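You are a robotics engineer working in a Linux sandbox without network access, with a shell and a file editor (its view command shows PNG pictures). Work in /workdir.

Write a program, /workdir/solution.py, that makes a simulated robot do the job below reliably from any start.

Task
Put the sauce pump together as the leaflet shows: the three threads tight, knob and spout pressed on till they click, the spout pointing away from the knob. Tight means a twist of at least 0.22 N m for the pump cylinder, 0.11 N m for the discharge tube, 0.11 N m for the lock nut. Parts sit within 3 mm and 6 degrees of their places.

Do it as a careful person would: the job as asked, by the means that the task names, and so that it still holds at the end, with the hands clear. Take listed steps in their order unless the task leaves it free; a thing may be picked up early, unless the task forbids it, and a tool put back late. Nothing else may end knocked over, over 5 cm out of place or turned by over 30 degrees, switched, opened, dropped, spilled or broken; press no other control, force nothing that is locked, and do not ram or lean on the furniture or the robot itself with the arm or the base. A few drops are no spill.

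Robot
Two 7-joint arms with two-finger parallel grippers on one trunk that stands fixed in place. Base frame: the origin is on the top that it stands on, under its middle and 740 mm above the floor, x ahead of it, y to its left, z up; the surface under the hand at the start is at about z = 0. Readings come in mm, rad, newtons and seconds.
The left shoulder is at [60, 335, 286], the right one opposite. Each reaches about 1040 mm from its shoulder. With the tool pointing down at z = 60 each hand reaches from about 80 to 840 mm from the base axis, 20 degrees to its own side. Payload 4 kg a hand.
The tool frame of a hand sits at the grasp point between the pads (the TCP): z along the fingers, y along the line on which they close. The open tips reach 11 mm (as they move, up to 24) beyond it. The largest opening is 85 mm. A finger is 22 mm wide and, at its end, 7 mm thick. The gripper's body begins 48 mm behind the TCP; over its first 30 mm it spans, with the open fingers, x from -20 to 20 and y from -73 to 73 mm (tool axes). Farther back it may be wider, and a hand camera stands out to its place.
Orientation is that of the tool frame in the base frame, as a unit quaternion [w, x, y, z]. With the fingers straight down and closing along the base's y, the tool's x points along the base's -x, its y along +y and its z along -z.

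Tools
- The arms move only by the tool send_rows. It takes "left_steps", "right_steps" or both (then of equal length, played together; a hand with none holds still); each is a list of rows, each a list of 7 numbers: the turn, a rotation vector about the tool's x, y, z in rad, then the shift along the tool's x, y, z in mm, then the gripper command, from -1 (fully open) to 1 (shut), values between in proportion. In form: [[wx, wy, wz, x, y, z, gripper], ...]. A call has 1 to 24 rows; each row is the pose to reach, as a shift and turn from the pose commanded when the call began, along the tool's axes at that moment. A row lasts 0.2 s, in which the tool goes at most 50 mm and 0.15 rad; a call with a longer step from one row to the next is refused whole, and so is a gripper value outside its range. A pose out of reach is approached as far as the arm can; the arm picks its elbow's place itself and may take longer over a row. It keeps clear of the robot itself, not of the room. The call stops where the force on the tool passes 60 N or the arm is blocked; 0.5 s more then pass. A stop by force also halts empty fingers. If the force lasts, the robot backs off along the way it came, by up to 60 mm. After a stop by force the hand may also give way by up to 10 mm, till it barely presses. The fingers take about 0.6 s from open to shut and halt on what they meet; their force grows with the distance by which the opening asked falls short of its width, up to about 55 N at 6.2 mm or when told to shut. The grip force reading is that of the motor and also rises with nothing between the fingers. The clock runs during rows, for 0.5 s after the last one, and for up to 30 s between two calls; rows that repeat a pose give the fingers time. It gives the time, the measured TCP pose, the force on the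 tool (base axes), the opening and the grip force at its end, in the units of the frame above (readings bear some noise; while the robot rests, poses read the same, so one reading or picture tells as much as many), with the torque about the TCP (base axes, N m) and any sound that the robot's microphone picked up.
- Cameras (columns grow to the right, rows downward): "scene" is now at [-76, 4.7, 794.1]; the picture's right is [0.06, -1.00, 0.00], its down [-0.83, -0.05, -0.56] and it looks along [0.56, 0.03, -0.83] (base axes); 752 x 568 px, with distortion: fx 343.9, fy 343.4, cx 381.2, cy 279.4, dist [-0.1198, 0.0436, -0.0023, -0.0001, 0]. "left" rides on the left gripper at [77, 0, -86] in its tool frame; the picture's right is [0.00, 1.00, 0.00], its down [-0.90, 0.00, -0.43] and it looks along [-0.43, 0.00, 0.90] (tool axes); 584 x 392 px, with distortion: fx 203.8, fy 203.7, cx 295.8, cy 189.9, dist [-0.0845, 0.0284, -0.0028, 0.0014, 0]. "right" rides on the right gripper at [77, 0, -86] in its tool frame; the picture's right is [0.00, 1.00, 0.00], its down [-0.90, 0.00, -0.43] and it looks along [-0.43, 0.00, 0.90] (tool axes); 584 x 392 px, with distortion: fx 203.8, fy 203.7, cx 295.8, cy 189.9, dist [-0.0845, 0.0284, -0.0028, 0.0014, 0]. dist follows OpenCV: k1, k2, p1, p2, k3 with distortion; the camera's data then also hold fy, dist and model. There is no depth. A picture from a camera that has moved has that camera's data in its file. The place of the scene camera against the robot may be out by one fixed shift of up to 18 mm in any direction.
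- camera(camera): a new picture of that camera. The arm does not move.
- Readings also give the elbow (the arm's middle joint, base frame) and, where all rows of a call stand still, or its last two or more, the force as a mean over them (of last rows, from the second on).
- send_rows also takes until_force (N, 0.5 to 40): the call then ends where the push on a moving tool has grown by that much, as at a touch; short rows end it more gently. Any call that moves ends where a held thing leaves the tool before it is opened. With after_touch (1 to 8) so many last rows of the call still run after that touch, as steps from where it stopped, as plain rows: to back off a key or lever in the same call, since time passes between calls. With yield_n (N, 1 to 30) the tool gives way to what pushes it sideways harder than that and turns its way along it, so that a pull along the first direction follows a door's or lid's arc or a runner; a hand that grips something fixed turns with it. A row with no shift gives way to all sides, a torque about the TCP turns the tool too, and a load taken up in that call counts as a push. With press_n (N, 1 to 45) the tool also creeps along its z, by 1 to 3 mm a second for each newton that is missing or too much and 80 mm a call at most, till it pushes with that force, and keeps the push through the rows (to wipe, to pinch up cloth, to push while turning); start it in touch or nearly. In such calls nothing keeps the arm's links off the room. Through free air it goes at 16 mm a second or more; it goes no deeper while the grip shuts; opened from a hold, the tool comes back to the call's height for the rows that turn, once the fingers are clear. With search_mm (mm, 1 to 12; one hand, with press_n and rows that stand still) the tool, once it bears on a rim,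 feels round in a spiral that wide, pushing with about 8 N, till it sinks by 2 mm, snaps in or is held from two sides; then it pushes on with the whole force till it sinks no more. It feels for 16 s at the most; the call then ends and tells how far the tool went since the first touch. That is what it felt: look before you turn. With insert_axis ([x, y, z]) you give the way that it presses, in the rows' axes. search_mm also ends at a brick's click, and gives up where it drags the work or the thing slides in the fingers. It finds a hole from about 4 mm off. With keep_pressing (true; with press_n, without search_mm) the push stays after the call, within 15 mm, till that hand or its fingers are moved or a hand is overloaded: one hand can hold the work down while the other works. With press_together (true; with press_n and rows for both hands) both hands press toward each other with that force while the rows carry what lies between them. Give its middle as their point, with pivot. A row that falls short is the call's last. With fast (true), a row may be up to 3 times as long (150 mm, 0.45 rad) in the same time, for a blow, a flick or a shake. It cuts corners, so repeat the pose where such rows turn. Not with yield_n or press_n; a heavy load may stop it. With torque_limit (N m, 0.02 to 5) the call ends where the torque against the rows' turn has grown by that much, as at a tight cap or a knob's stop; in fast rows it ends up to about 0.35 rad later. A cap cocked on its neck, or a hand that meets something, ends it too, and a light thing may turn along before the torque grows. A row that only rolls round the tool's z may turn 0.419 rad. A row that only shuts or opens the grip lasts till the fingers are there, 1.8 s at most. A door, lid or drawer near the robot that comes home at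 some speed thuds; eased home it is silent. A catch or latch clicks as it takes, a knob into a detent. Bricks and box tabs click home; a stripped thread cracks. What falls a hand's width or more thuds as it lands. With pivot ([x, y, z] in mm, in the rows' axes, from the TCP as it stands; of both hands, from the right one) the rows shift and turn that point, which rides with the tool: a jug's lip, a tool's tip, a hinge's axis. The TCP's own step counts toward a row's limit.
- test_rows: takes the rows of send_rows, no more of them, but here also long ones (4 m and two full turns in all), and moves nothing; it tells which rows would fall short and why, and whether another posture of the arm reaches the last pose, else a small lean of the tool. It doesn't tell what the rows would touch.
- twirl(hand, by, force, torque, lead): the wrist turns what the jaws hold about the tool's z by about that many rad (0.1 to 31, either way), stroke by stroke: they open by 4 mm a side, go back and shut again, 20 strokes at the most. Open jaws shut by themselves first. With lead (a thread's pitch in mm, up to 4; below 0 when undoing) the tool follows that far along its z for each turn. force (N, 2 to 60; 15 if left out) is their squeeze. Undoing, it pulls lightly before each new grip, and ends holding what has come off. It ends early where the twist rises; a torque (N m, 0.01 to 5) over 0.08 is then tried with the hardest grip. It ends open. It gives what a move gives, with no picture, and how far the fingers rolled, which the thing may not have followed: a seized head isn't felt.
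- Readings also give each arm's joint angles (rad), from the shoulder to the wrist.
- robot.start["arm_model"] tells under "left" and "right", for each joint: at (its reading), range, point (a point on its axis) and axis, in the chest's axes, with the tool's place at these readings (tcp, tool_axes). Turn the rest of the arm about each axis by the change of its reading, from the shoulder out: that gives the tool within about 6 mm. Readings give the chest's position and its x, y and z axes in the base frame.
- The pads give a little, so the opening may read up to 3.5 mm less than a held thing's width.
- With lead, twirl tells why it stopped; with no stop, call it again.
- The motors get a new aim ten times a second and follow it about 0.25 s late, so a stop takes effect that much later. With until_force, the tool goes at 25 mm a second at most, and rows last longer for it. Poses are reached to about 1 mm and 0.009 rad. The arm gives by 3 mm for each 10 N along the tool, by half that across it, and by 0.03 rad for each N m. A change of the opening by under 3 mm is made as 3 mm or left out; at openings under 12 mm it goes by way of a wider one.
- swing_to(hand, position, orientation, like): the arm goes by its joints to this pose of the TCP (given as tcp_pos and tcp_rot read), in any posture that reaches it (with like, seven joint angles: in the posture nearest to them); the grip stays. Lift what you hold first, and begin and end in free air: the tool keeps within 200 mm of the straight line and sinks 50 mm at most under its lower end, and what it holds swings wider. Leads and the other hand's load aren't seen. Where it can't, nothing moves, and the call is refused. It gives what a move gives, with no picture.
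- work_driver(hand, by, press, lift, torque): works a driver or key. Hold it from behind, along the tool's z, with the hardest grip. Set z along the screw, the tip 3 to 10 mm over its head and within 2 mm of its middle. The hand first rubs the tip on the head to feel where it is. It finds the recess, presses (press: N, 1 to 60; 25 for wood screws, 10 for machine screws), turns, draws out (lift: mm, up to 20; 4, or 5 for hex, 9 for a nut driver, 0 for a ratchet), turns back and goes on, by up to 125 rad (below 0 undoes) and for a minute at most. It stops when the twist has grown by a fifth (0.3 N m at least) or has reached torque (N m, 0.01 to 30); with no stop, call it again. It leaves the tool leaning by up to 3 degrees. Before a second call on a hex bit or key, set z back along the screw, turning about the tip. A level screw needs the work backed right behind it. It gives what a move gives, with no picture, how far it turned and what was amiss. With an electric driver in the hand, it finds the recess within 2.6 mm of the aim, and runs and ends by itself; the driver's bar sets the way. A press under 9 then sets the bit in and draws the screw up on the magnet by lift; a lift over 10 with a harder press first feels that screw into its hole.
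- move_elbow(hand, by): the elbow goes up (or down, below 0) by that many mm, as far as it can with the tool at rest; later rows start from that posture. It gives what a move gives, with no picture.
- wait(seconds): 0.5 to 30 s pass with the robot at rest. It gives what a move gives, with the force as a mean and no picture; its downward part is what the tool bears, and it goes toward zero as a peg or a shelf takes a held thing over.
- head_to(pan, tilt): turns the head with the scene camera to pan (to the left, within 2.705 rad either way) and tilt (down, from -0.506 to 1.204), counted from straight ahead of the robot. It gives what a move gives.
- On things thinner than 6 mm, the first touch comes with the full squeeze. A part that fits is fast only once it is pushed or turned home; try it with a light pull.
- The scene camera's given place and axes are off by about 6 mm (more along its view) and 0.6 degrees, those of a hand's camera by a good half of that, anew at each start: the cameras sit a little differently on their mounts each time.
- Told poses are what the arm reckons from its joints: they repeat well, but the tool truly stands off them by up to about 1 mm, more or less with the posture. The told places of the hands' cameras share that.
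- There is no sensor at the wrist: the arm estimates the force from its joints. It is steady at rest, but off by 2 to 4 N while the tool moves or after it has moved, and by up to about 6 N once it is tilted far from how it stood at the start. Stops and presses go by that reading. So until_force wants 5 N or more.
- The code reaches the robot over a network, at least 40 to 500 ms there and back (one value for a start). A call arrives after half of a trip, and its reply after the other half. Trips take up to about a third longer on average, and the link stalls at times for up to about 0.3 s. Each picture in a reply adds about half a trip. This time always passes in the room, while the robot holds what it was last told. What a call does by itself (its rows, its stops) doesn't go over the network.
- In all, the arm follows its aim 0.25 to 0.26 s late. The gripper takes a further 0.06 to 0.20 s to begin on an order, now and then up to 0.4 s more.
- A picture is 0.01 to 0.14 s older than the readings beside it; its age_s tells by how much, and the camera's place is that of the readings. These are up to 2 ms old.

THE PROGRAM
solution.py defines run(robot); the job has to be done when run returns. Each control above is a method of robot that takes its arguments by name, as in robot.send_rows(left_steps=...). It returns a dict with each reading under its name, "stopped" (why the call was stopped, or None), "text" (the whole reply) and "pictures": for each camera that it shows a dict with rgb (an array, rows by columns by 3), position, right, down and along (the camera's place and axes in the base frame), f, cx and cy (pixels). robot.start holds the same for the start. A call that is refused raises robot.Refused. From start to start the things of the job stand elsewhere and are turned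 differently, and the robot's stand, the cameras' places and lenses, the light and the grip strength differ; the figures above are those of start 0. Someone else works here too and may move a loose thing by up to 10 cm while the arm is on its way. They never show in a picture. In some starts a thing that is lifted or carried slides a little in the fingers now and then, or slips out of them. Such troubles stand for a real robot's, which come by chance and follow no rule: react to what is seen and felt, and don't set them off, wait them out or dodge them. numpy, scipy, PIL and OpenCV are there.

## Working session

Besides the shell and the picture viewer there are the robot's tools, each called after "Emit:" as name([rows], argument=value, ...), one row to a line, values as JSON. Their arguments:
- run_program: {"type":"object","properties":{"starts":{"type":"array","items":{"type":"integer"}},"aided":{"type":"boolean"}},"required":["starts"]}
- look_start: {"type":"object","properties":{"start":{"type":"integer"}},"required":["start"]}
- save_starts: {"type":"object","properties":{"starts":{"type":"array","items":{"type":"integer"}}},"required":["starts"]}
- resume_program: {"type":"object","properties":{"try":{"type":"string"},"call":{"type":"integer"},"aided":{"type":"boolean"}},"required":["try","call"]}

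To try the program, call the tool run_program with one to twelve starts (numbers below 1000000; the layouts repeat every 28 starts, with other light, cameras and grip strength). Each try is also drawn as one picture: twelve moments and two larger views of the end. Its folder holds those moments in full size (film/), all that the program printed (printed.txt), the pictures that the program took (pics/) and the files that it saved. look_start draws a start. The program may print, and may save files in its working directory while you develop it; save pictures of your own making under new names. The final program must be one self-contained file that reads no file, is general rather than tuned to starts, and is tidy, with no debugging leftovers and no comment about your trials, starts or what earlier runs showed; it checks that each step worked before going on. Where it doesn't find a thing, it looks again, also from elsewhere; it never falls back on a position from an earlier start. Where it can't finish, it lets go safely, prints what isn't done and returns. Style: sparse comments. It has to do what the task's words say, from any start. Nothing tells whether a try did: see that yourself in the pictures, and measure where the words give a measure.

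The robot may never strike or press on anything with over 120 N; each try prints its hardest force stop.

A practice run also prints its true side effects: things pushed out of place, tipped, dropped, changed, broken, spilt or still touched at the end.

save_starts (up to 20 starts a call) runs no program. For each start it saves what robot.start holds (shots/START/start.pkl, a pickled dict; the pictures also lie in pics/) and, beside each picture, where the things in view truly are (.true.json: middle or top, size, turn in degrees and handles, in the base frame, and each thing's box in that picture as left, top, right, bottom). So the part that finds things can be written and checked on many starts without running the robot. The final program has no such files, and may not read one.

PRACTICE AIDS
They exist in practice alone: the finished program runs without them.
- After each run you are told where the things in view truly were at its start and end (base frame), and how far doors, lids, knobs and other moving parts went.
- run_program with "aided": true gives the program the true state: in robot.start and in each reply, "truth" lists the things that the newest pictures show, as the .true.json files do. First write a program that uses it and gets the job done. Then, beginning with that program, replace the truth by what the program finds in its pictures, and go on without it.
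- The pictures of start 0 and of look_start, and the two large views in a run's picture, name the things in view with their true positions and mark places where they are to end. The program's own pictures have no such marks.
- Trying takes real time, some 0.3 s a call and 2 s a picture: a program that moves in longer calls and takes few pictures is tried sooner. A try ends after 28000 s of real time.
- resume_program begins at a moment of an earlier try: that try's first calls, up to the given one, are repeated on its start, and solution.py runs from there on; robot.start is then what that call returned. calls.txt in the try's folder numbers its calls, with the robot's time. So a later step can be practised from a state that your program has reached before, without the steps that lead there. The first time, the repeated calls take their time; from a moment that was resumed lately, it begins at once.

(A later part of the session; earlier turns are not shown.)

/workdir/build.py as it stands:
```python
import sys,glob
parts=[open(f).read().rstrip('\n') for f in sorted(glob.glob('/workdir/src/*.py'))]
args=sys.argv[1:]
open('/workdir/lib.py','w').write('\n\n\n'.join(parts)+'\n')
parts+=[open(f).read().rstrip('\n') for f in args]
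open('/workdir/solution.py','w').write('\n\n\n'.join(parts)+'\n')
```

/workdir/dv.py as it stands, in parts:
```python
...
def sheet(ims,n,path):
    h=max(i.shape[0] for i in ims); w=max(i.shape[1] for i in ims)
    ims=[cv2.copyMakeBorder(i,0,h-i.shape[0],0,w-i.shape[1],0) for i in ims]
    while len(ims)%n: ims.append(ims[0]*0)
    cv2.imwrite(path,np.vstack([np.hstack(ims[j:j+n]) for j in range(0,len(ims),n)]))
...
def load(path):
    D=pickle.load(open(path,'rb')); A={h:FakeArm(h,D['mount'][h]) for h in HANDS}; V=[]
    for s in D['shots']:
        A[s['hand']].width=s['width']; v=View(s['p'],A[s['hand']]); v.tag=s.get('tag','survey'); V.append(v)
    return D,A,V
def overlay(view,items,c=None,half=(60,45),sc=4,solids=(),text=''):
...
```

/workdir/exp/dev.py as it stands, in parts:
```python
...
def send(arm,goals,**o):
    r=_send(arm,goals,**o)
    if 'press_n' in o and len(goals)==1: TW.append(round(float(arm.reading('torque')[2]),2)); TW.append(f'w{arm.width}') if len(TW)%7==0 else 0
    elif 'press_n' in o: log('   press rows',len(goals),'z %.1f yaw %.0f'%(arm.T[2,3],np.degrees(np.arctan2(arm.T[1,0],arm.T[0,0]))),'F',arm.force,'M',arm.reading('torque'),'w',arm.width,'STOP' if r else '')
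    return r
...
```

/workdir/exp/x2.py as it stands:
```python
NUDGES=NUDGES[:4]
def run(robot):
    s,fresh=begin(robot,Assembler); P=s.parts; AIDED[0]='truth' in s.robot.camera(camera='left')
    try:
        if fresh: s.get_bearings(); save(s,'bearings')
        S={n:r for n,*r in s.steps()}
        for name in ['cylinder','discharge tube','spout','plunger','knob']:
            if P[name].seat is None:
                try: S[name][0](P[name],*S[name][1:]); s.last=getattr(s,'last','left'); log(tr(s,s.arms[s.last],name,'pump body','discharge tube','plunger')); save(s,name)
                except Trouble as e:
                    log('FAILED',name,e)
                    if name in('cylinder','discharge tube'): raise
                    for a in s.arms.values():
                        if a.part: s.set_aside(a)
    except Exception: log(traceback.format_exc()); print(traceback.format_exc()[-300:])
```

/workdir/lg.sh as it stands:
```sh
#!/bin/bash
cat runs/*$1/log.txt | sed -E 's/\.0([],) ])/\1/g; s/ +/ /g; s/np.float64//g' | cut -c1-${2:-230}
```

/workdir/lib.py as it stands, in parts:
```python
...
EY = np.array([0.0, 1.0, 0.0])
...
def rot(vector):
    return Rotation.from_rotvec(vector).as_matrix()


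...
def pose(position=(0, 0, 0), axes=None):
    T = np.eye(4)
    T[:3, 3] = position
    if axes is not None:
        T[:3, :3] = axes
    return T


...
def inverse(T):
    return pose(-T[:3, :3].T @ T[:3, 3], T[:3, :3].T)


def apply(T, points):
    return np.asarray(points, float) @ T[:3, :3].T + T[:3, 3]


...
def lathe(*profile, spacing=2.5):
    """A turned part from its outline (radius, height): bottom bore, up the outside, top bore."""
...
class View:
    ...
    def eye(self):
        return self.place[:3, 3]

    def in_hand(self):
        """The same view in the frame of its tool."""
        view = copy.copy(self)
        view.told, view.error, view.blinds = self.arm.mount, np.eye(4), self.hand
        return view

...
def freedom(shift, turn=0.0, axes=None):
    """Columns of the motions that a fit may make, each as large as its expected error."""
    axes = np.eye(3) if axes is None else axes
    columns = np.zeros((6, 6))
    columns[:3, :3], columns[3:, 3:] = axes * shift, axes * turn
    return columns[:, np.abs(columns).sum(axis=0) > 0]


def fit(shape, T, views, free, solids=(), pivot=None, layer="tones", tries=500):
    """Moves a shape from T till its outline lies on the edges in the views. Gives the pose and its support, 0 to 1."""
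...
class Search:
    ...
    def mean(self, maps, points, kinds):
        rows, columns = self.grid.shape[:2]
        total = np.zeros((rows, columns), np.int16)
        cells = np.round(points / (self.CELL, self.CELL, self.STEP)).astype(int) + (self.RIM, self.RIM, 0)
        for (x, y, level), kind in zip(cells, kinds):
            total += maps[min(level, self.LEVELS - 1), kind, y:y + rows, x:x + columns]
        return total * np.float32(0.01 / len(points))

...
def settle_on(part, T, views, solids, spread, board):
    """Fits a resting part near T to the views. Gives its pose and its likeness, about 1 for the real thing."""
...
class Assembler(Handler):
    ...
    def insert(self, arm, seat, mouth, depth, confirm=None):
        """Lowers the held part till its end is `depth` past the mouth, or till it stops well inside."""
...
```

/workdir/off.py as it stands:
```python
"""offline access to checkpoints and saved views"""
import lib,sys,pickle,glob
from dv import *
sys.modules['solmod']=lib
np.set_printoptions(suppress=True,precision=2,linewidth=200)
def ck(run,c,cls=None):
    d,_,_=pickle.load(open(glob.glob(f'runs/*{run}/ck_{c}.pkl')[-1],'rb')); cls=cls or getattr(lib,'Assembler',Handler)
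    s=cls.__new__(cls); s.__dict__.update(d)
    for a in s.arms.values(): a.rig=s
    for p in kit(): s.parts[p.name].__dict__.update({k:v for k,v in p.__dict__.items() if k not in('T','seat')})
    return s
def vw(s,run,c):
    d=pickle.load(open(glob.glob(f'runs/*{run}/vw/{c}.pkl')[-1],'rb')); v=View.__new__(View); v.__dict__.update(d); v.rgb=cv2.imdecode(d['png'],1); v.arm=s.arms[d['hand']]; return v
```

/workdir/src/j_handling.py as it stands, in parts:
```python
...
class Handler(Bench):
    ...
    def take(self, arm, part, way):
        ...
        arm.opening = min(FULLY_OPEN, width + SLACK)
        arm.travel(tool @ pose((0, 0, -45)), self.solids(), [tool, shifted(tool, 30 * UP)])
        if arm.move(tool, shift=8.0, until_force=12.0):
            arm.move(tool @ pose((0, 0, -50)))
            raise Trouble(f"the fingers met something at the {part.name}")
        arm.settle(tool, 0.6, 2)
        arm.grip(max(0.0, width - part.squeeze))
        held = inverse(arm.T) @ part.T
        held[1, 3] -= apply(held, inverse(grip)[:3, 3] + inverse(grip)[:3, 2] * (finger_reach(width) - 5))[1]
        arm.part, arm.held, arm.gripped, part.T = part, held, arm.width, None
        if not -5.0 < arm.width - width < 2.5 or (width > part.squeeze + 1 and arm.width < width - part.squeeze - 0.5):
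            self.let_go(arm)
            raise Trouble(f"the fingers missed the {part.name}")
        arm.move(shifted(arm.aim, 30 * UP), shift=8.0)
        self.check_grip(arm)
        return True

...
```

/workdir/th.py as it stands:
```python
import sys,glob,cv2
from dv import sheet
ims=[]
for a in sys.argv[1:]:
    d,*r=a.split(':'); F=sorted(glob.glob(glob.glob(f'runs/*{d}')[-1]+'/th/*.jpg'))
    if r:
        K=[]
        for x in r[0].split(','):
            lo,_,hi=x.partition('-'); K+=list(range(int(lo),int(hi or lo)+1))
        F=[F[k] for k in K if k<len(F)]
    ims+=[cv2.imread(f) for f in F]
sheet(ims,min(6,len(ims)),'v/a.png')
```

```bash
cd /workdir && for s in 2 3 7 11; do echo == $s; ./lg.sh 046_start$s 400 | grep -E "press rows|twists|fast|down: end.*(cylinder|tube)" | sed -E "s/\[\('.*'(cylinder|rge tube)', (\[[^]]*\], -?[0-9]+).*/\1 \2/; s/press rows/pr/; s/F \[[^]]*\] //" | cut -c1-170 | head -24; done
```

```text
== 2
[221s c91] down: end [-23.4 -0.6 37.5] STOP [('cylinder', [-23.7, -1.1, 78.9], -88, 0, [37, 122])]
[225s c92] pr 7 z 117 yaw -154 M [ 0.24 0.25 -0.07] w 40 
[229s c96] fast True [9.5 2.5 0. 8.5]
[252s c104] pr 13 z 115.1 yaw -154 M [-0.07 0.35 0. ] w 39.6 
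[269s c113] pr 13 z 114.9 yaw -148 M [-0.11 0.21 0.04] w 39.6 
[290s c122] pr 13 z 113.7 yaw -142 M [-0.23 0.35 0.1 ] w 39.6 
[307s c129] pr 13 z 113.1 yaw -136 M [-0.1 0.41 0.05] w 39.6 
[325s c138] pr 13 z 112.4 yaw -131 M [ 0.12 0.32 -0.06] w 39.6 
[340s c147] pr 6 z 112 yaw -31 M [ 0.11 0.41 -0.13] w 39.6 
[372s c176] twists 0.04 -0.06 -0.12 0.01 -0.07 0.04 0.14 w39.6 0.12 -0.01 -0.01 0.11 0.24 0.17 w39.6 0.19 0.08 0.14 0.19 0.58 cylinder [-24.4, -3.2, 72.9], -89
[452s c224] down: end [38.9 0.1 32.1] [('rge tube', [37.8, -3.3, 99.9], 74, 0, [32, 167])]
[454s c226] down: end [39. 0.1 32.1] [('rge tube', [37.8, -3.3, 99.9], 74, 0, [32, 167])]
[458s c227] pr 9 z 130 yaw 20 M [-0.23 0.12 -0.09] w 23.5 
[463s c231] fast True [12.5 5.5 0.1 8.38]
[472s c232] pr 13 z 128.6 yaw -157 M [-0.12 0.03 0. ] w 23.5 
[491s c242] pr 13 z 128.9 yaw -151 M [-0.07 0.51 0.02] w 24 
[507s c251] pr 13 z 127.1 yaw -145 M [ 0.07 0.51 -0.1 ] w 24 
[522s c258] pr 13 z 127.2 yaw -140 M [ 0.16 0.24 -0.13] w 24 
[538s c266] pr 13 z 126.7 yaw -134 M [-0.12 0.11 -0.02] w 24 
[553s c274] pr 13 z 126.1 yaw -33 M [ 0.28 0.23 -0.26] w 24 STOP
[564s c281] pr 19 z 126.6 yaw 142 M [ 0.1 0.11 -0.21] w 24 STOP
[577s c291] pr 24 z 125.4 yaw 166 M [ 0.15 0.11 -0.18] w 23.5 STOP
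[590s c301] pr 22 z 121.2 yaw 109 M [ 0.03 -0.16 -0.23] w 23.5 STOP
[603s c310] pr 18 z 121.7 yaw 125 M [ 0.2 -0.14 -0.14] w 23.5 STOP
== 3
[218s c89] down: end [-23.8 -1.3 37.2] [('cylinder', [-23.4, -0.1, 80.1], -156, 0, [37, 122])]
[222s c90] pr 5 z 116.2 yaw 162 M [-0.4 -0.2 -0.03] w 40 
[227s c94] fast True [10.3 5.5 0. 7.4]
[245s c101] pr 14 z 114.5 yaw 156 M [-0.05 0.12 -0.06] w 39.6 
[266s c110] pr 13 z 115.1 yaw 162 M [-0.15 0.25 0.01] w 39.6 
[283s c118] pr 13 z 113.3 yaw 167 M [-0.21 0.21 -0.08] w 39.6 
[302s c127] pr 13 z 112.2 yaw 173 M [-0.61 0.14 0.03] w 39.6 
[319s c135] pr 13 z 112 yaw 179 M [-0.38 -0.06 -0.1 ] w 39.6 
[333s c142] pr 8 z 110.6 yaw -99 M [-0.59 0.1 -0.05] w 39.6 
[365s c169] twists 0.01 0.09 0 -0.05 -0.08 0.01 0.04 w39.6 0.17 0.05 0.03 0.07 0.1 0.06 w39.6 0.22 0.14 0.31 0.34 cylinder [-26.2, -0.1, 73.1], -154
[481s c223] down: end [39.2 -0.6 32.8] [('rge tube', [36, -1.6, 100.1], 101, 0, [32, 167])]
[483s c225] down: end [39.6 -0.6 32.5] [('rge tube', [36, -1.6, 100.1], 101, 0, [32, 167])]
[486s c226] pr 4 z 131 yaw 21 M [-0.23 -0.08 -0.09] w 23.6 
[491s c230] fast True [10.1 4.6 0. 7.75]
[513s c240] pr 11 z 130.7 yaw 27 M [ 0. -0.12 0.15] w 23.6 
[531s c249] pr 9 z 130.3 yaw 32 M [-0.23 0.07 0.06] w 23.6 
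[548s c258] pr 10 z 129.9 yaw 84 M [ 0.15 -0.22 -0.09] w 23.6 STOP
[564s c267] pr 11 z 129.4 yaw 32 M [-0.04 0.11 0.04] w 23.6 
[579s c276] pr 6 z 129.1 yaw 38 M [0.04 0.15 0.15] w 23.6 
[594s c285] pr 7 z 129.2 yaw 38 M [-0.05 0.12 -0.01] w 23.6 
[609s c294] pr 9 z 128.4 yaw 38 M [-0.09 -0.04 0.16] w 24 
[625s c303] pr 10 z 126.8 yaw 32 M [ 0.07 -0.16 0.07] w 23.6 
[641s c312] pr 11 z 126.4 yaw 65 M [-0.11 -0.05 0.01] w 24 STOP
[651s c319] pr 11 z 127.1 yaw 179 M [-0.04 0.42 -0.07] w 24 STOP
== 7
[188s c88] down: end [-23.8 -0.8 37.1] STOP [('cylinder', [-24, -0.2, 79.2], 7, 0, [37, 122])]
[192s c89] pr 7 z 116 yaw 139 M [ 0.11 -0.17 0.08] w 40.4 
[196s c93] fast True [10.4 5.4 0.1 7.38]
[213s c101] pr 13 z 115.1 yaw 139 M [ 0.41 -0.09 0.04] w 39.6 
[230s c110] pr 13 z 114.6 yaw 145 M [-0.35 0.06 0.1 ] w 39.6 
[248s c119] pr 13 z 113.1 yaw 151 M [-0.09 -0.09 0.11] w 39.6 
[263s c126] pr 13 z 112.6 yaw 156 M [-0.26 -0.29 0.08] w 39.6 
[278s c133] pr 13 z 111.3 yaw 162 M [0.15 0.06 0.17] w 39.6 
[292s c141] pr 6 z 111 yaw -98 M [0.5 0.01 0.09] w 39.6 
[320s c166] twists 0.02 0.17 0.09 0.25 0.15 0.16 0.21 w39.6 0.34 0.34 0.35 0.39 0.39 0.39 w39.6 0.6 cylinder [-24.7, -0.9, 73.2], 6
[397s c211] down: end [38.1 0.2 32.3] [('rge tube', [36.8, -1.6, 100.2], 30, 0, [32, 167])]
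[398s c213] down: end [38.1 0.2 32.3] STOP [('rge tube', [36.8, -1.6, 100.2], 30, 0, [32, 167])]
[400s c214] pr 3 z 131.9 yaw 168 M [ 0.11 -0.11 0.14] w 23.6 
[406s c218] fast True [11.2 4. 0.1 8.48]
[421s c225] pr 13 z 131.2 yaw 168 M [-0.1 -0.28 0.11] w 23.6 
[436s c233] pr 13 z 130.8 yaw 174 M [-0.04 -0.37 -0.03] w 24 
[451s c240] pr 13 z 130.4 yaw 179 M [ 0.25 -0.3 0.11] w 24 
[466s c247] pr 13 z 129.1 yaw -175 M [ 0.12 -0.02 0.14] w 24 
[483s c256] pr 13 z 129.1 yaw -170 M [ 0.02 -0.22 0.02] w 24 
[499s c263] pr 13 z 126.3 yaw -163 M [ 0.11 -0.34 0.39] w 23.6 
[511s c272] pr 14 z 129.1 yaw 16 M [ 0.12 -0.41 -0.11] w 24 STOP
[523s c280] pr 23 z 126.5 yaw 107 M [ 0.03 -0.34 -0.08] w 23.6 STOP
[533s c288] pr 21 z 128.2 yaw 104 M [ 0.13 -0.2 -0.08] w 24 STOP
[543s c295] pr 21 z 126.6 yaw 84 M [ 0.12 -0.5 -0.13] w 23.6 STOP
== 11
[216s c89] down: end [-23.9 -0.7 37.1] [('cylinder', [-23.2, -0.4, 79.1], 108, 0, [37, 122])]
[220s c90] pr 9 z 117.2 yaw -47 M [-0.14 -0.11 -0.03] w 40 
[226s c94] fast True [11. 5. 0.3 7.63]
[231s c95] pr 12 z 116 yaw 152 M [-0.06 0.09 0.09] w 39.6 
[250s c104] pr 14 z 115.3 yaw 147 M [-0.24 0.23 0. ] w 39.6 
[267s c112] pr 13 z 114.9 yaw 152 M [0.31 0.21 0.02] w 39.6 
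[286s c121] pr 13 z 112.8 yaw 158 M [ 0.03 -0.21 -0.01] w 39.6 
[304s c130] pr 13 z 112.6 yaw 164 M [-0.05 0.11 0.01] w 39.6 
[320s c139] pr 5 z 112.5 yaw -79 M [ 0.26 -0.07 -0.04] w 40 
[352s c165] twists -0.05 -0.02 -0.1 -0.11 -0.02 -0.05 0.06 w40 -0.09 0.09 0.15 0.19 0.19 0.17 w39.6 0.16 0.34 0.25 0.31 0.58 cylinder [-26.8, -1.1, 73.1], 105
```

```bash
cd /workdir && ./lg.sh 046_start3 200 | grep -v "pump 0\.[0-9]s" | sed -n '/checkpoint discharge/,$p' | head -60; python3 th.py 046_start7:26-43
```

```text
[914s c530] === checkpoint discharge tube
[914s c530] ! next_move no hand can take the spout
[914s c530] FAILED spout no hand can take the spout
[914s c530] plan plunger 1.2s right to [-132. 54. 12.] t0 w 7.8 pitch 30 tool tilt 30 -> 30 from [-229. -172.1 96.8] t 0.1
[940s c537] examine plunger 0.2s True [-230.1 -172.1 96.2] t 0 like 1.22 th [26, 27]
[950s c543] taken plunger width 8.0/7.8 now 8 grip 41.6
[952s c545] held plunger 0.62 d [-0.82 -0.39 0.5 ] [ 0.2 -0.8 -0.1] end [ 73.79 -0.66 145.12] th 28
[960s c549] plan plunger 0.1s right final w 7.8 pitch 0 tool tilt 0 -> 0 from [-132. 54. 96.2] t 0.0
[970s c554] examine plunger 0.1s True [-133.1 55.6 96.2] t 0 like 1.45 th [29, 30]
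[980s c560] taken plunger width 8.0/7.8 now 8 grip 41.9
[988s c564] held plunger 0.59 d [-1.26 -0.27 -0.03] [ 0.2 -0.2 0. ] end [ -1.42 -0.26 164.51] th 31
[988s c564] mouth off (tool) [-0.27 -0.03 0. ] [34]
[998s c572] down: end [-24. -0.6 110. ] F [ 1.5 0. -2.2] [('plunger', [-27.6, -1.5, 195.1], -123, 0, [110, 279])]
[1004s c574] down: end [-24.8 -0.8 49.4] F [0.8 1. 0.7] [('plunger', [-27.6, -1.5, 134.1], -123, 0, [50, 218])]
[1014s c580] inspect plunger like 1.42 dz -1.6 tint 0.00 t 0.5 [37, 38]
[1014s c581] [('plunger', [-27.6, -1.5, 134.1], -123, 0, [50, 218]), ('rge tube', [35.3, 0.5, 94.1], 105, 0, [26, 161]), ('ump body', [-2.9, -0.9, 25.1], 137, 0, [12, 38])]
[1014s c581] === checkpoint plunger
[1014s c581] plan knob 0.3s right final w 37.6 pitch 0 tool tilt 1 -> 0 from [69.6 80.4 28.4] t 0.6
[1025s c586] examine knob 0.4s True [68. 78.5 27.6] t 0 like 0.90 th [39, 40]
[1035s c592] taken knob width 37.6/37.6 now 37.6 grip 36.4
[1044s c596] held knob 0.43 d [-2.14 -0.07 -0.11] [-0.3 0.2 0. ] end [-2.21 -0.12 38.43] th 41
[1044s c596] mouth off (tool) [1.66 0.4 0.01] [44]
[1050s c600] down: end [-26.4 -1.1 218.5] F [-0.4 0.9 -0.3] STOP [('ump knob', [-30.5, -2.9, 234.1], -51, 1, [218, 250])]
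[1060s c605] held knob 0.43 d [-0.14 0.02 -0.01] [-0.2 -0.2 0. ] end [-2.39 -0.05 38.44] th 45
[1060s c605] mouth off (tool) [1.77 0.06 0. ] [48]
[1071s c613] down: end [-25.5 -1.8 218.3] F [ 0.3 0.9 -2.3] STOP [('ump knob', [-30.5, -4.4, 234.1], -51, 1, [218, 250])]
[1080s c618] held knob 0.44 d [ 0.01 0.05 -0. ] [-0.1 -0.1 -0. ] end [-2.4 0.04 38.44] th 49
[1080s c618] mouth off (tool) [1.49 0.29 0. ] [52]
[1091s c626] down: end [-26.6 -0.7 218.6] F [1.4 1.2 0.3] STOP [('ump knob', [-31.2, -2.2, 234.1], -51, 1, [218, 250])]
[1100s c631] held knob 0.44 d [-0.02 0.03 -0. ] [-0.1 -0. -0. ] end [-2.42 0.1 38.44] th 53
[1100s c631] mouth off (tool) [1.66 0.27 0. ] [56]
[1111s c639] down: end [-24.4 -0.2 218.5] F [ 1.9 0.9 -3.3] STOP [('ump knob', [-29.8, -2.2, 234.1], -51, 0, [218, 250])]
[1112s c640] ! insert the knob would not go into its place
[1112s c640] FAILED knob the knob would not go into its place
[1115s c642] held knob 0.44 d [ 0.11 0.04 -0.04] [-0. -0.2 -0. ] end [-2.36 0.15 38.4 ] th 57
```

View /workdir/v/a.png

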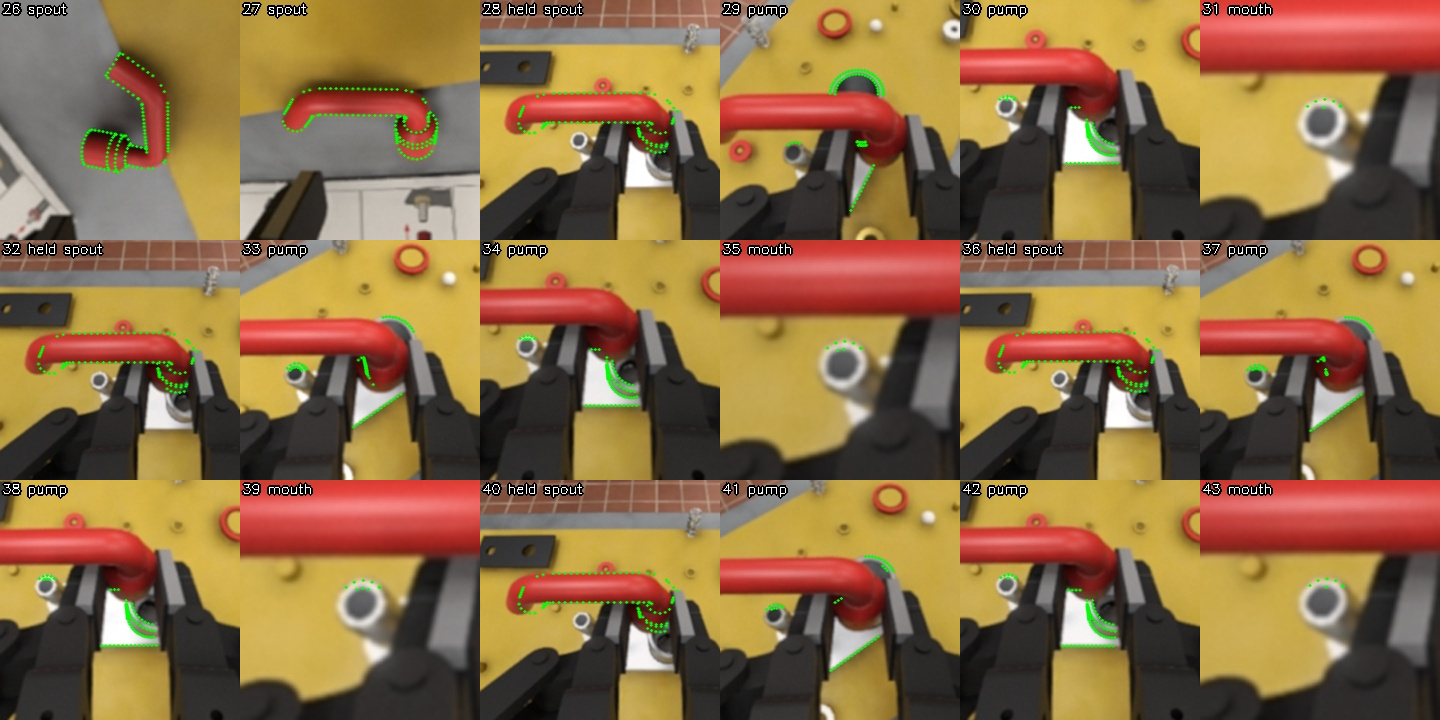

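```bash
cd /workdir && python3 th.py 046_start3:39-50 && cp v/a.png v/b.png && python3 th.py 046_start7:57-66; grep -l "press rows" runs/0[234]*/log.txt | head -30; ./lg.sh 034_start8 150 | grep -E "press rows|twists|fast|down" | head -30
```

```text
runs/034_start8/log.txt
runs/038_start8/log.txt
runs/041_start8/log.txt
runs/042_start8/log.txt
runs/045_start2/log.txt
runs/046_start11/log.txt
runs/046_start2/log.txt
runs/046_start3/log.txt
runs/046_start7/log.txt
[574s c248] down: end [38.2 0.3 32.9] F [-1.6 0.6 2.2] STOP [('rge tube', [35.7, -14.8, 99.8], -44, 0, [32, 167])]
[576s c249] fast False
[585s c256] down: end [38.4 -0.3 32.9] F [-2. 0.4 1.1] STOP [('rge tube', [35.7, -14.8, 99.8], -44, 0, [32, 167])]
[588s c258] fast True
[591s c259] press rows 5 z 130.9 yaw -112 F [-5.1 -3.4 13.2] M [-0.23 -0.01 0.12] w 23.5 
[622s c267] press rows 24 z 129.5 yaw -107 F [-3.5 -2. 15.3] M [0.18 0.18 0.1 ] w 24.1 
[649s c275] press rows 24 z 128.1 yaw -95 F [-0.5 -2.2 14.5] M [-0.18 0.19 0.01] w 23.5 
[678s c283] press rows 24 z 125.6 yaw -90 F [-1.5 -2.5 12.2] M [-0.23 0.16 0.04] w 23.5 
[679s c284] press rows 1 z 125.6 yaw -92 F [-2.7 -3.2 14.7] M [-0.12 0.13 0.13] w 23.5 
[680s c285] press rows 1 z 125.6 yaw -95 F [-2.5 -3.8 15.1] M [-0.11 0.11 0.14] w 23.5 
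[681s c286] press rows 1 z 125.6 yaw -98 F [-2. -3. 15.] M [-0.17 0.17 0.1 ] w 23.5 
[682s c287] press rows 1 z 125.6 yaw -101 F [-2.2 -3.4 15. ] M [-0.16 0.2 0.06] w 23.5 
[684s c288] press rows 1 z 125.5 yaw -104 F [-2. -3.1 14.6] M [-0.21 0.25 0.14] w 23.5 
[685s c289] press rows 1 z 125.5 yaw -106 F [-2.3 -3.4 14.4] M [-0.13 0.05 0.11] w 23.5 
[686s c290] press rows 1 z 125.5 yaw -109 F [-1.7 -0.7 14.4] M [-0.22 0.04 0.16] w 23.5 
[688s c291] press rows 1 z 125.4 yaw -112 F [-2.7 -1.8 16.2] M [-0.39 0. 0.14] w 23.5 
[703s c299] press rows 24 z 124.8 yaw -126 F [ 0.2 -1.1 0.6] M [-0.06 -0.12 -0.24] w 24.1 STOP
[704s c300] press rows 1 z 124.9 yaw -129 F [-1.1 -3. 11.3] M [0.03 0.11 0.13] w 24.1 
[706s c301] press rows 1 z 124.7 yaw -132 F [-1.4 -4.8 15.5] M [ 0.08 -0.01 0.09] w 23.5 
[707s c302] press rows 1 z 124.4 yaw -135 F [-2. -4. 13.9] M [ 0.04 -0.08 0.12] w 23.5 
[708s c303] press rows 1 z 124.2 yaw -137 F [-1.4 -3. 15.6] M [ 0.18 -0.25 0.3 ] w 23.5 
[710s c304] press rows 1 z 123.9 yaw -140 F [-1.2 -3.3 13.3] M [ 0.33 -0.26 0.25] w 23.5 
```

View /workdir/v/b.png

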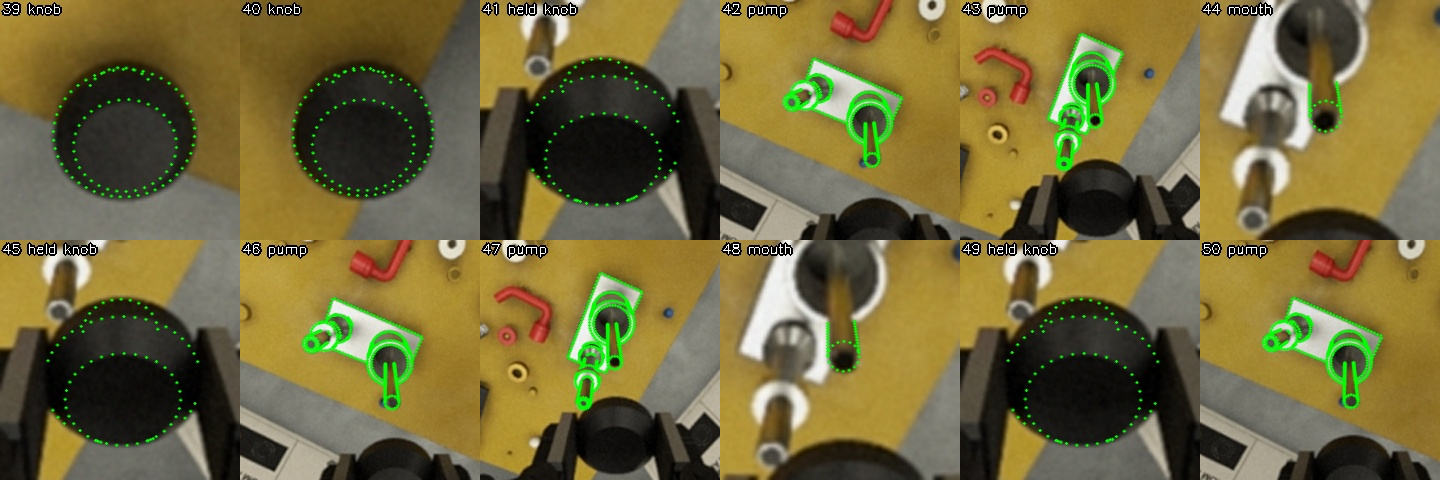

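```bash
cd /workdir && python3 - <<'E'
import json,glob
for st in (7,8,3):
    f=sorted(glob.glob(f'shots/{st}/pics/*scene*.true.json'))[0]
    d=json.load(open(f)); d=d if isinstance(d,list) else d.get('things',d)
    for t in d:
        if st==7 or t['name'] in('pump spout','pump knob'): print(st,{k:v for k,v in t.items() if k not in('box',)})
E
cat dv.py; ls runs/046_start7/vw | sort -n | tr '\n' ' '
python3 - <<'E'
import sys; sys.path.insert(0,'/workdir')
import os; os.chdir('/workdir')
from off import *
s=ck('046_start7',465)
ims=[]
for run,c,box in (('046_start7',482,(130,90,370,290)),('046_start7',470,(180,100,420,300)),('046_start7',586,(220,130,372,257))):
    v=vw(s,run,c); x0,y0,x1,y1=box; ims.append(cv2.resize(v.rgb[y0:y1,x0:x1,::-1],(660,550),interpolation=cv2.INTER_CUBIC))
cv2.imwrite('v/a.png',np.hstack(ims))
E
```

```text
7 {'name': 'large valve ball', 'centre': [615.0, -42.0, 20.0], 'size': [16.0, 16.0, 16.0], 'yaw': -124.0, 'tilt': 0, 'foot_top_z': [12.0, 28.0]}
7 {'name': 'small valve ball', 'centre': [372.0, 359.0, 7.0], 'size': [13.0, 13.0, 13.0], 'yaw': -159.0, 'tilt': 0, 'foot_top_z': [0.0, 13.0]}
7 {'name': 'cylinder seal', 'centre': [635.0, 7.0, 23.0], 'size': [45.0, 45.0, 5.0], 'yaw': 135.0, 'tilt': 0, 'foot_top_z': [20.0, 25.0]}
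7 {'name': 'plunger', 'centre': [663.0, -187.0, 96.0], 'size': [32.0, 32.0, 169.0], 'yaw': -100.0, 'tilt': 0, 'foot_top_z': [12.0, 181.0]}
7 {'name': 'bridge plate', 'centre': [419.0, 265.0, 24.0], 'size': [120.0, 56.0, 5.0], 'yaw': 135.0, 'tilt': 0, 'foot_top_z': [21.0, 26.0]}
7 {'name': 'guide bush', 'centre': [577.0, -134.0, 20.0], 'size': [28.0, 27.0, 15.0], 'yaw': 150.0, 'tilt': 0, 'foot_top_z': [12.0, 27.0]}
7 {'name': 'gauging collar', 'centre': [736.0, -73.0, 22.0], 'size': [23.0, 22.0, 10.0], 'yaw': 135.0, 'tilt': 0, 'foot_top_z': [17.0, 27.0]}
7 {'name': 'gauging collar', 'centre': [690.0, -119.0, 22.0], 'size': [23.0, 22.0, 10.0], 'yaw': 135.0, 'tilt': 0, 'foot_top_z': [17.0, 27.0]}
7 {'name': 'return spring', 'centre': [639.0, 103.0, 37.0], 'size': [18.0, 18.0, 50.0], 'yaw': -170.0, 'tilt': 0, 'foot_top_z': [12.0, 62.0]}
7 {'name': 'spring washer', 'centre': [501.0, 142.0, 24.0], 'size': [24.0, 23.0, 5.0], 'yaw': 135.0, 'tilt': 0, 'foot_top_z': [21.0, 26.0]}
7 {'name': 'pump cylinder', 'centre': [563.0, 200.0, 31.0], 'size': [41.0, 41.0, 85.0], 'yaw': 5.0, 'tilt': 74, 'foot_top_z': [-5.0, 68.0]}
7 {'name': 'discharge tube', 'centre': [339.0, 145.0, 25.0], 'size': [30.0, 30.0, 135.0], 'yaw': 107.0, 'tilt': 92, 'foot_top_z': [4.0, 46.0]}
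7 {'name': 'lock nut', 'centre': [379.0, 34.0, 18.0], 'size': [28.0, 27.0, 12.0], 'yaw': -35.0, 'tilt': 0, 'foot_top_z': [12.0, 24.0]}
7 {'name': 'pump knob', 'centre': [318.0, 55.0, 28.0], 'size': [38.0, 38.0, 31.0], 'yaw': -55.0, 'tilt': 0, 'foot_top_z': [12.0, 43.0]}
7 {'name': 'pump spout', 'centre': [448.0, -102.0, 16.0], 'size': [78.0, 22.0, 50.0], 'yaw': 121.0, 'tilt': 80, 'foot_top_z': [-1.0, 33.0]}
7 {'name': 'pump body', 'centre': [469.0, 25.0, 25.0], 'size': [114.0, 56.0, 26.0], 'yaw': 135.0, 'tilt': 0, 'foot_top_z': [12.0, 38.0]}
8 {'name': 'pump knob', 'centre': [274.0, 277.0, 16.0], 'size': [38.0, 38.0, 31.0], 'yaw': -16.0, 'tilt': 180, 'foot_top_z': [0.0, 31.0]}
8 {'name': 'pump spout', 'centre': [553.0, 14.0, 21.0], 'size': [78.0, 22.0, 50.0], 'yaw': 164.0, 'tilt': 102, 'foot_top_z': [5.0, 38.0]}
3 {'name': 'pump knob', 'centre': [379.0, -18.0, 28.0], 'size': [38.0, 38.0, 31.0], 'yaw': -53.0, 'tilt': 0, 'foot_top_z': [12.0, 43.0]}
3 {'name': 'pump spout', 'centre': [537.0, 73.0, 23.0], 'size': [78.0, 22.0, 50.0], 'yaw': 43.0, 'tilt': 93, 'foot_top_z': [11.0, 35.0]}
from lib import *
import pickle
def proj(p,P):
    d=np.asarray(P,float)-p['position']; x=d@p['right']; y=d@p['down']; z=np.maximum(d@p['along'],1e-3)
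    x=x/z;y=y/z;k1,k2,p1,p2,k3=p['dist'];r=x*x+y*y;s=1+r*(k1+k2*r)
    return np.stack([p['f']*(x*s+2*p1*x*y+p2*(r+2*x*x))+p['cx'],p['fy']*(y*s+p1*(r+2*y*y)+2*p2*x*y)+p['cy']],-1)
def rect(p,o,a,b,ar,br,sc,grid=20):
    A,B=np.meshgrid(np.arange(ar[0],ar[1],1/sc),np.arange(br[0],br[1],1/sc))
    uv=proj(p,o+A[...,None]*a+B[...,None]*b).astype(np.float32)
    im=cv2.remap(p['rgb'][...,::-1].copy(),uv[...,0],uv[...,1],cv2.INTER_CUBIC)
    if grid:
        ov=im.copy()
        for t in range(-1000,1000,grid):
            if ar[0]<t<ar[1]:
                x=int((t-ar[0])*sc); cv2.line(ov,(x,0),(x,9999),(0,255,0),1); cv2.putText(im,str(t),(x-8,12),0,.35,(0,255,255)); cv2.putText(ov,str(t),(x-8,12),0,.35,(0,255,255))
            if br[0]<t<br[1]:
                y=int((t-br[0])*sc); cv2.line(ov,(0,y),(9999,y),(0,255,0),1); cv2.putText(im,str(t),(0,y+4),0,.35,(0,255,255)); cv2.putText(ov,str(t),(0,y+4),0,.35,(0,255,255))
        im=cv2.addWeighted(im,.75,ov,.25,0)
    return im
def sheet(ims,n,path):
    h=max(i.shape[0] for i in ims); w=max(i.shape[1] for i in ims)
    ims=[cv2.copyMakeBorder(i,0,h-i.shape[0],0,w-i.shape[1],0) for i in ims]
    while len(ims)%n: ims.append(ims[0]*0)
    cv2.imwrite(path,np.vstack([np.hstack(ims[j:j+n]) for j in range(0,len(ims),n)]))
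class FakeArm:
    def __init__(s,name,mount): s.name=name; s.mount=mount; s.correction=np.eye(4); s.width=85
def load(path):
    D=pickle.load(open(path,'rb')); A={h:FakeArm(h,D['mount'][h]) for h in HANDS}; V=[]
    for s in D['shots']:
        A[s['hand']].width=s['width']; v=View(s['p'],A[s['hand']]); v.tag=s.get('tag','survey'); V.append(v)
    return D,A,V
def overlay(view,items,c=None,half=(60,45),sc=4,solids=(),text=''):
    if c is None: x0,y0=0,0; im=view.rgb[...,::-1]
    else:
        x,y=np.clip(np.int32(view.project(np.array(c,float))),0,[583,391]); x0,y0=x-half[0],y-half[1]
        im=cv2.copyMakeBorder(view.rgb[...,::-1],300,300,300,300,0)[y0+300:y0+300+2*half[1],x0+300:x0+300+2*half[0]]
    im=cv2.resize(im,None,fx=sc,fy=sc,interpolation=cv2.INTER_CUBIC)
    for k,(shape,T) in enumerate(items):
        p,_,_=shape.edges(apply(inverse(T),view.eye)); p=apply(T,p)
        if not len(p): continue
        for uv in view.project(p[view.sees(p,solids)]):
            cv2.circle(im,tuple(np.int32(((uv-(x0,y0)+.5)*sc-.5)*8)),9,((0,255,0),(255,0,255),(255,255,0))[k%3],-1,cv2.LINE_AA,3)
    cv2.putText(im,text,(2,13),0,.45,(255,255,255),1)
    return im
def plane(view,T,ar,br,sc,grid=10):
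    P=view.place; p=dict(position=P[:3,3],right=P[:3,0],down=P[:3,1],along=P[:3,2],f=view.focal[0],fy=view.focal[1],cx=view.centre[0],cy=view.centre[1],dist=view.dist,rgb=view.rgb)
    return rect(p,T[:3,3],T[:3,0],T[:3,1],ar,br,sc,grid)
11.pkl 14.pkl 16.pkl 18.pkl 26.pkl 28.pkl 30.pkl 32.pkl 34.pkl 36.pkl 40.pkl 42.pkl 46.pkl 48.pkl 51.pkl 53.pkl 61.pkl 68.pkl 70.pkl 78.pkl 80.pkl 171.pkl 173.pkl 177.pkl 179.pkl 186.pkl 193.pkl 195.pkl 201.pkl 203.pkl 462.pkl 464.pkl 468.pkl 470.pkl 479.pkl 482.pkl 493.pkl 495.pkl 506.pkl 508.pkl 518.pkl 520.pkl 530.pkl 539.pkl 541.pkl 547.pkl 549.pkl 563.pkl 565.pkl 569.pkl 571.pkl 574.pkl 576.pkl 584.pkl 586.pkl 617.pkl 619.pkl 657.pkl 659.pkl 
```

View /workdir/v/a.png

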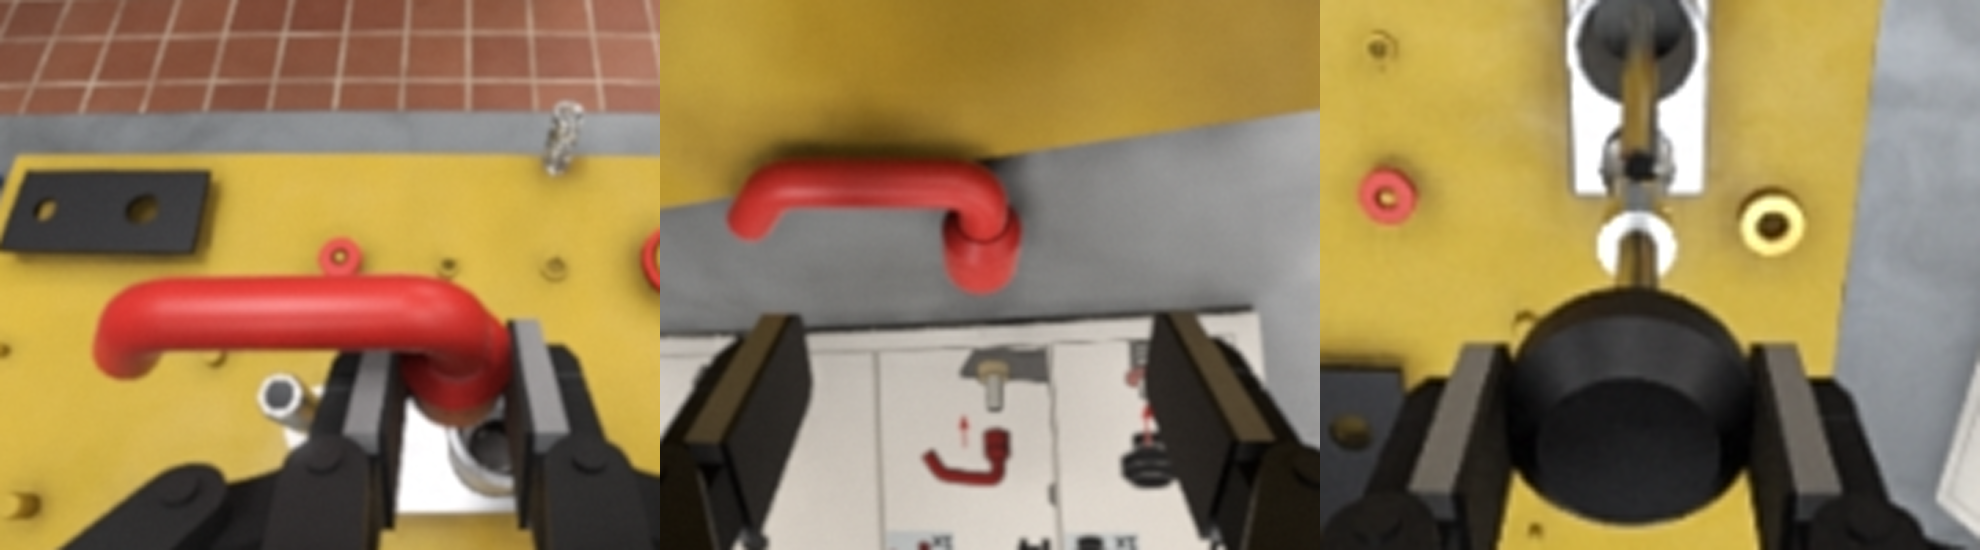

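```bash
cd /workdir && sed -i 's/held\[1, 3\] -= apply(held, inverse(grip)\[:3, 3\] + inverse(grip)\[:3, 2\] \* (finger_reach(width) - 5))\[1\]/held[1, 3] -= apply(held @ grip, UP * (finger_reach(width) - 5))[1]/' src/j_handling.py && grep -n "held\[1, 3\]" src/j_handling.py && python3 build.py exp/dev.py exp/x2.py && cat > t8.py <<'E'
from off import *
from scipy.optimize import minimize
s7=ck('046_start7',566); s3=ck('046_start3',581)
def sets(part):
    out=[]
    for s,run,cs,h in ((s7,'046_start7',(574,576),586),(s3,'046_start3',(584,586),596)):
        V=[vw(s,run,c) for c in cs]; p=s.parts[part]
        T,_=settle_on(p,p.T,V,[],3.,s.board); out.append((T,V,None))
        v=vw(s,run,h); v.tool=v.told@inverse(v.arm.mount); out.append((pose((0,0,38.6),rot(EY*np.pi)),[v.in_hand()],1))
    return out
S=sets('knob')
def knob(x): return lathe((4.5,0),(10.5,0),(10.5,12),(x[0],x[1]),(x[0],x[2]),(x[3],31.2),(0,31.2))
def sc(x,show=False):
    sh=knob(x); r=[fit(sh,T,V,freedom((1,1,0.1 if h else 1),0.002),tries=100) for T,V,h in S]
    if show: print([(apply(T0,(0,0,0))-T[:3,3]).round(2) for (T,_),(T0,_,_) in zip(r,S)],[round(f[1],2) for f in r]); return [overlay(V[-1],[(sh,T)],apply(T,(0,0,20)),(55,50),4) for (T,_),(_,V,_) in zip(r,S)]
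    return -np.mean([f[1] for f in r])
best=min(((sc(x),tuple(x)) for x in [(r,a,b,t) for r in (18.8,19.2) for a in (15,17,19,21) for b in (23,24,25,26) for t in (13.2,14)]))
print(best); r=minimize(sc,best[1],method='Nelder-Mead',options=dict(maxfev=120,initial_simplex=np.array(best[1])+np.vstack([np.zeros(4),np.eye(4)*.5]))); print(r.x,r.fun)
ims=sc(r.x,True)
for s,run,c in ((s7,'046_start7',539),(s7,'046_start7',541),(s3,'046_start3',552),(s3,'046_start3',554)):
    v=vw(s,run,c); p=s.parts['plunger']; T=s.board@pose((-287.7,12.9,12) if s is s7 else (-133.1,55.6,12))
    ims.append(overlay(v,[],apply(T,(0,0,165)),(22,20),10))
sheet(ims,4,'v/a.png')
E
python3 t8.py
```

```text
155:        held[1, 3] -= apply(held @ grip, UP * (finger_reach(width) - 5))[1]Traceback (most recent call last):
  File "/workdir/t8.py", line 17, in <module>
    best=min(((sc(x),tuple(x)) for x in [(r,a,b,t) for r in (18.8,19.2) for a in (15,17,19,21) for b in (23,24,25,26) for t in (13.2,14)]))
  File "/workdir/t8.py", line 17, in <genexpr>
    best=min(((sc(x),tuple(x)) for x in [(r,a,b,t) for r in (18.8,19.2) for a in (15,17,19,21) for b in (23,24,25,26) for t in (13.2,14)]))
               ~~^^^
  File "/workdir/t8.py", line 14, in sc
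    sh=knob(x); r=[fit(sh,T,V,freedom((1,1,0.1 if h else 1),0.002),tries=100) for T,V,h in S]
                   ~~~^^^^^^^^^^^^^^^^^^^^^^^^^^^^^^^^^^^^^^^^^^^^^^^^^^^^^^^
  File "/workdir/lib.py", line 805, in fit
    evidence = [Evidence(shape, placed, v, (reach, min(reach, 2.0), 0.5)[stage], solids, layer) for v in views]
                ~~~~~~~~^^^^^^^^^^^^^^^^^^^^^^^^^^^^^^^^^^^^^^^^^^^^^^^^^^^^^^^^^^^^^^^^^^^^^^^
  File "/workdir/lib.py", line 719, in __init__
    seen = view.sees(points, solids) if len(points) else np.zeros(0, bool)
           ~~~~~~~~~^^^^^^^^^^^^^^^^
  File "/workdir/lib.py", line 668, in sees
    share = np.clip((solid.T[:3, 3] - middle) @ (eye - middle) / norm(eye - middle) ** 2, 0, 1)
                     ^^^^^^^
AttributeError: 'str' object has no attribute 'T'
```

View /workdir/v/a.png

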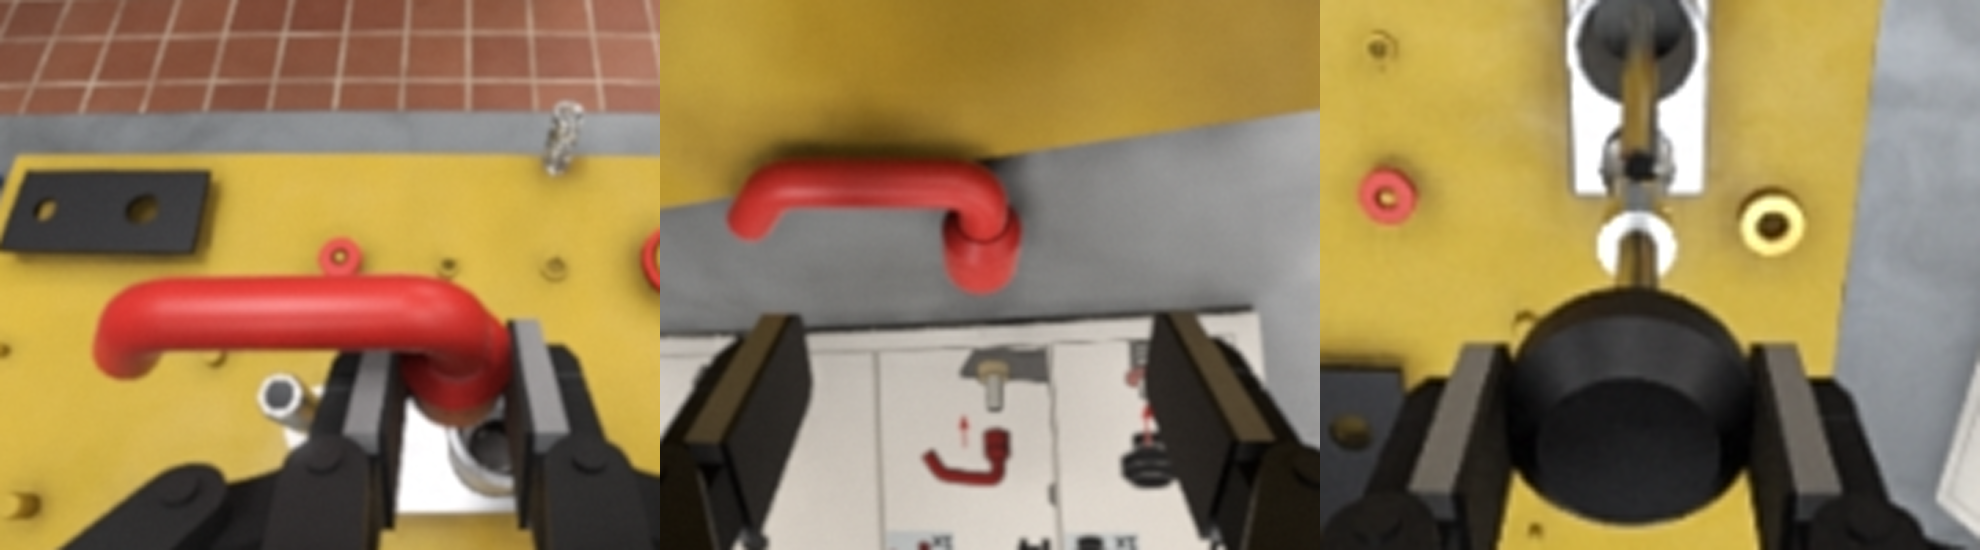

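```bash
cd /workdir && sed -i "s/v.arm=s.arms\[d\['hand'\]\]; return v/v.arm=s.arms[d['hand']]; v.hand=[b.moved(inverse(v.tool)) for b in v.blinds[:12]]; return v/" off.py && python3 t8.py
```

```text
(np.float64(-0.6060801924377079), (18.8, 15, 24, 13.2))
[18.91 15.2  24.27 13.09] -0.6260783934059135
[array([ 0.04,  0.02, -0.18]), array([0.73, 0.1 , 0.01]), array([ 0.11,  0.08, -0.29]), array([2.68, 0.05, 0.03])] [0.68, 0.62, 0.6, 0.59]
```

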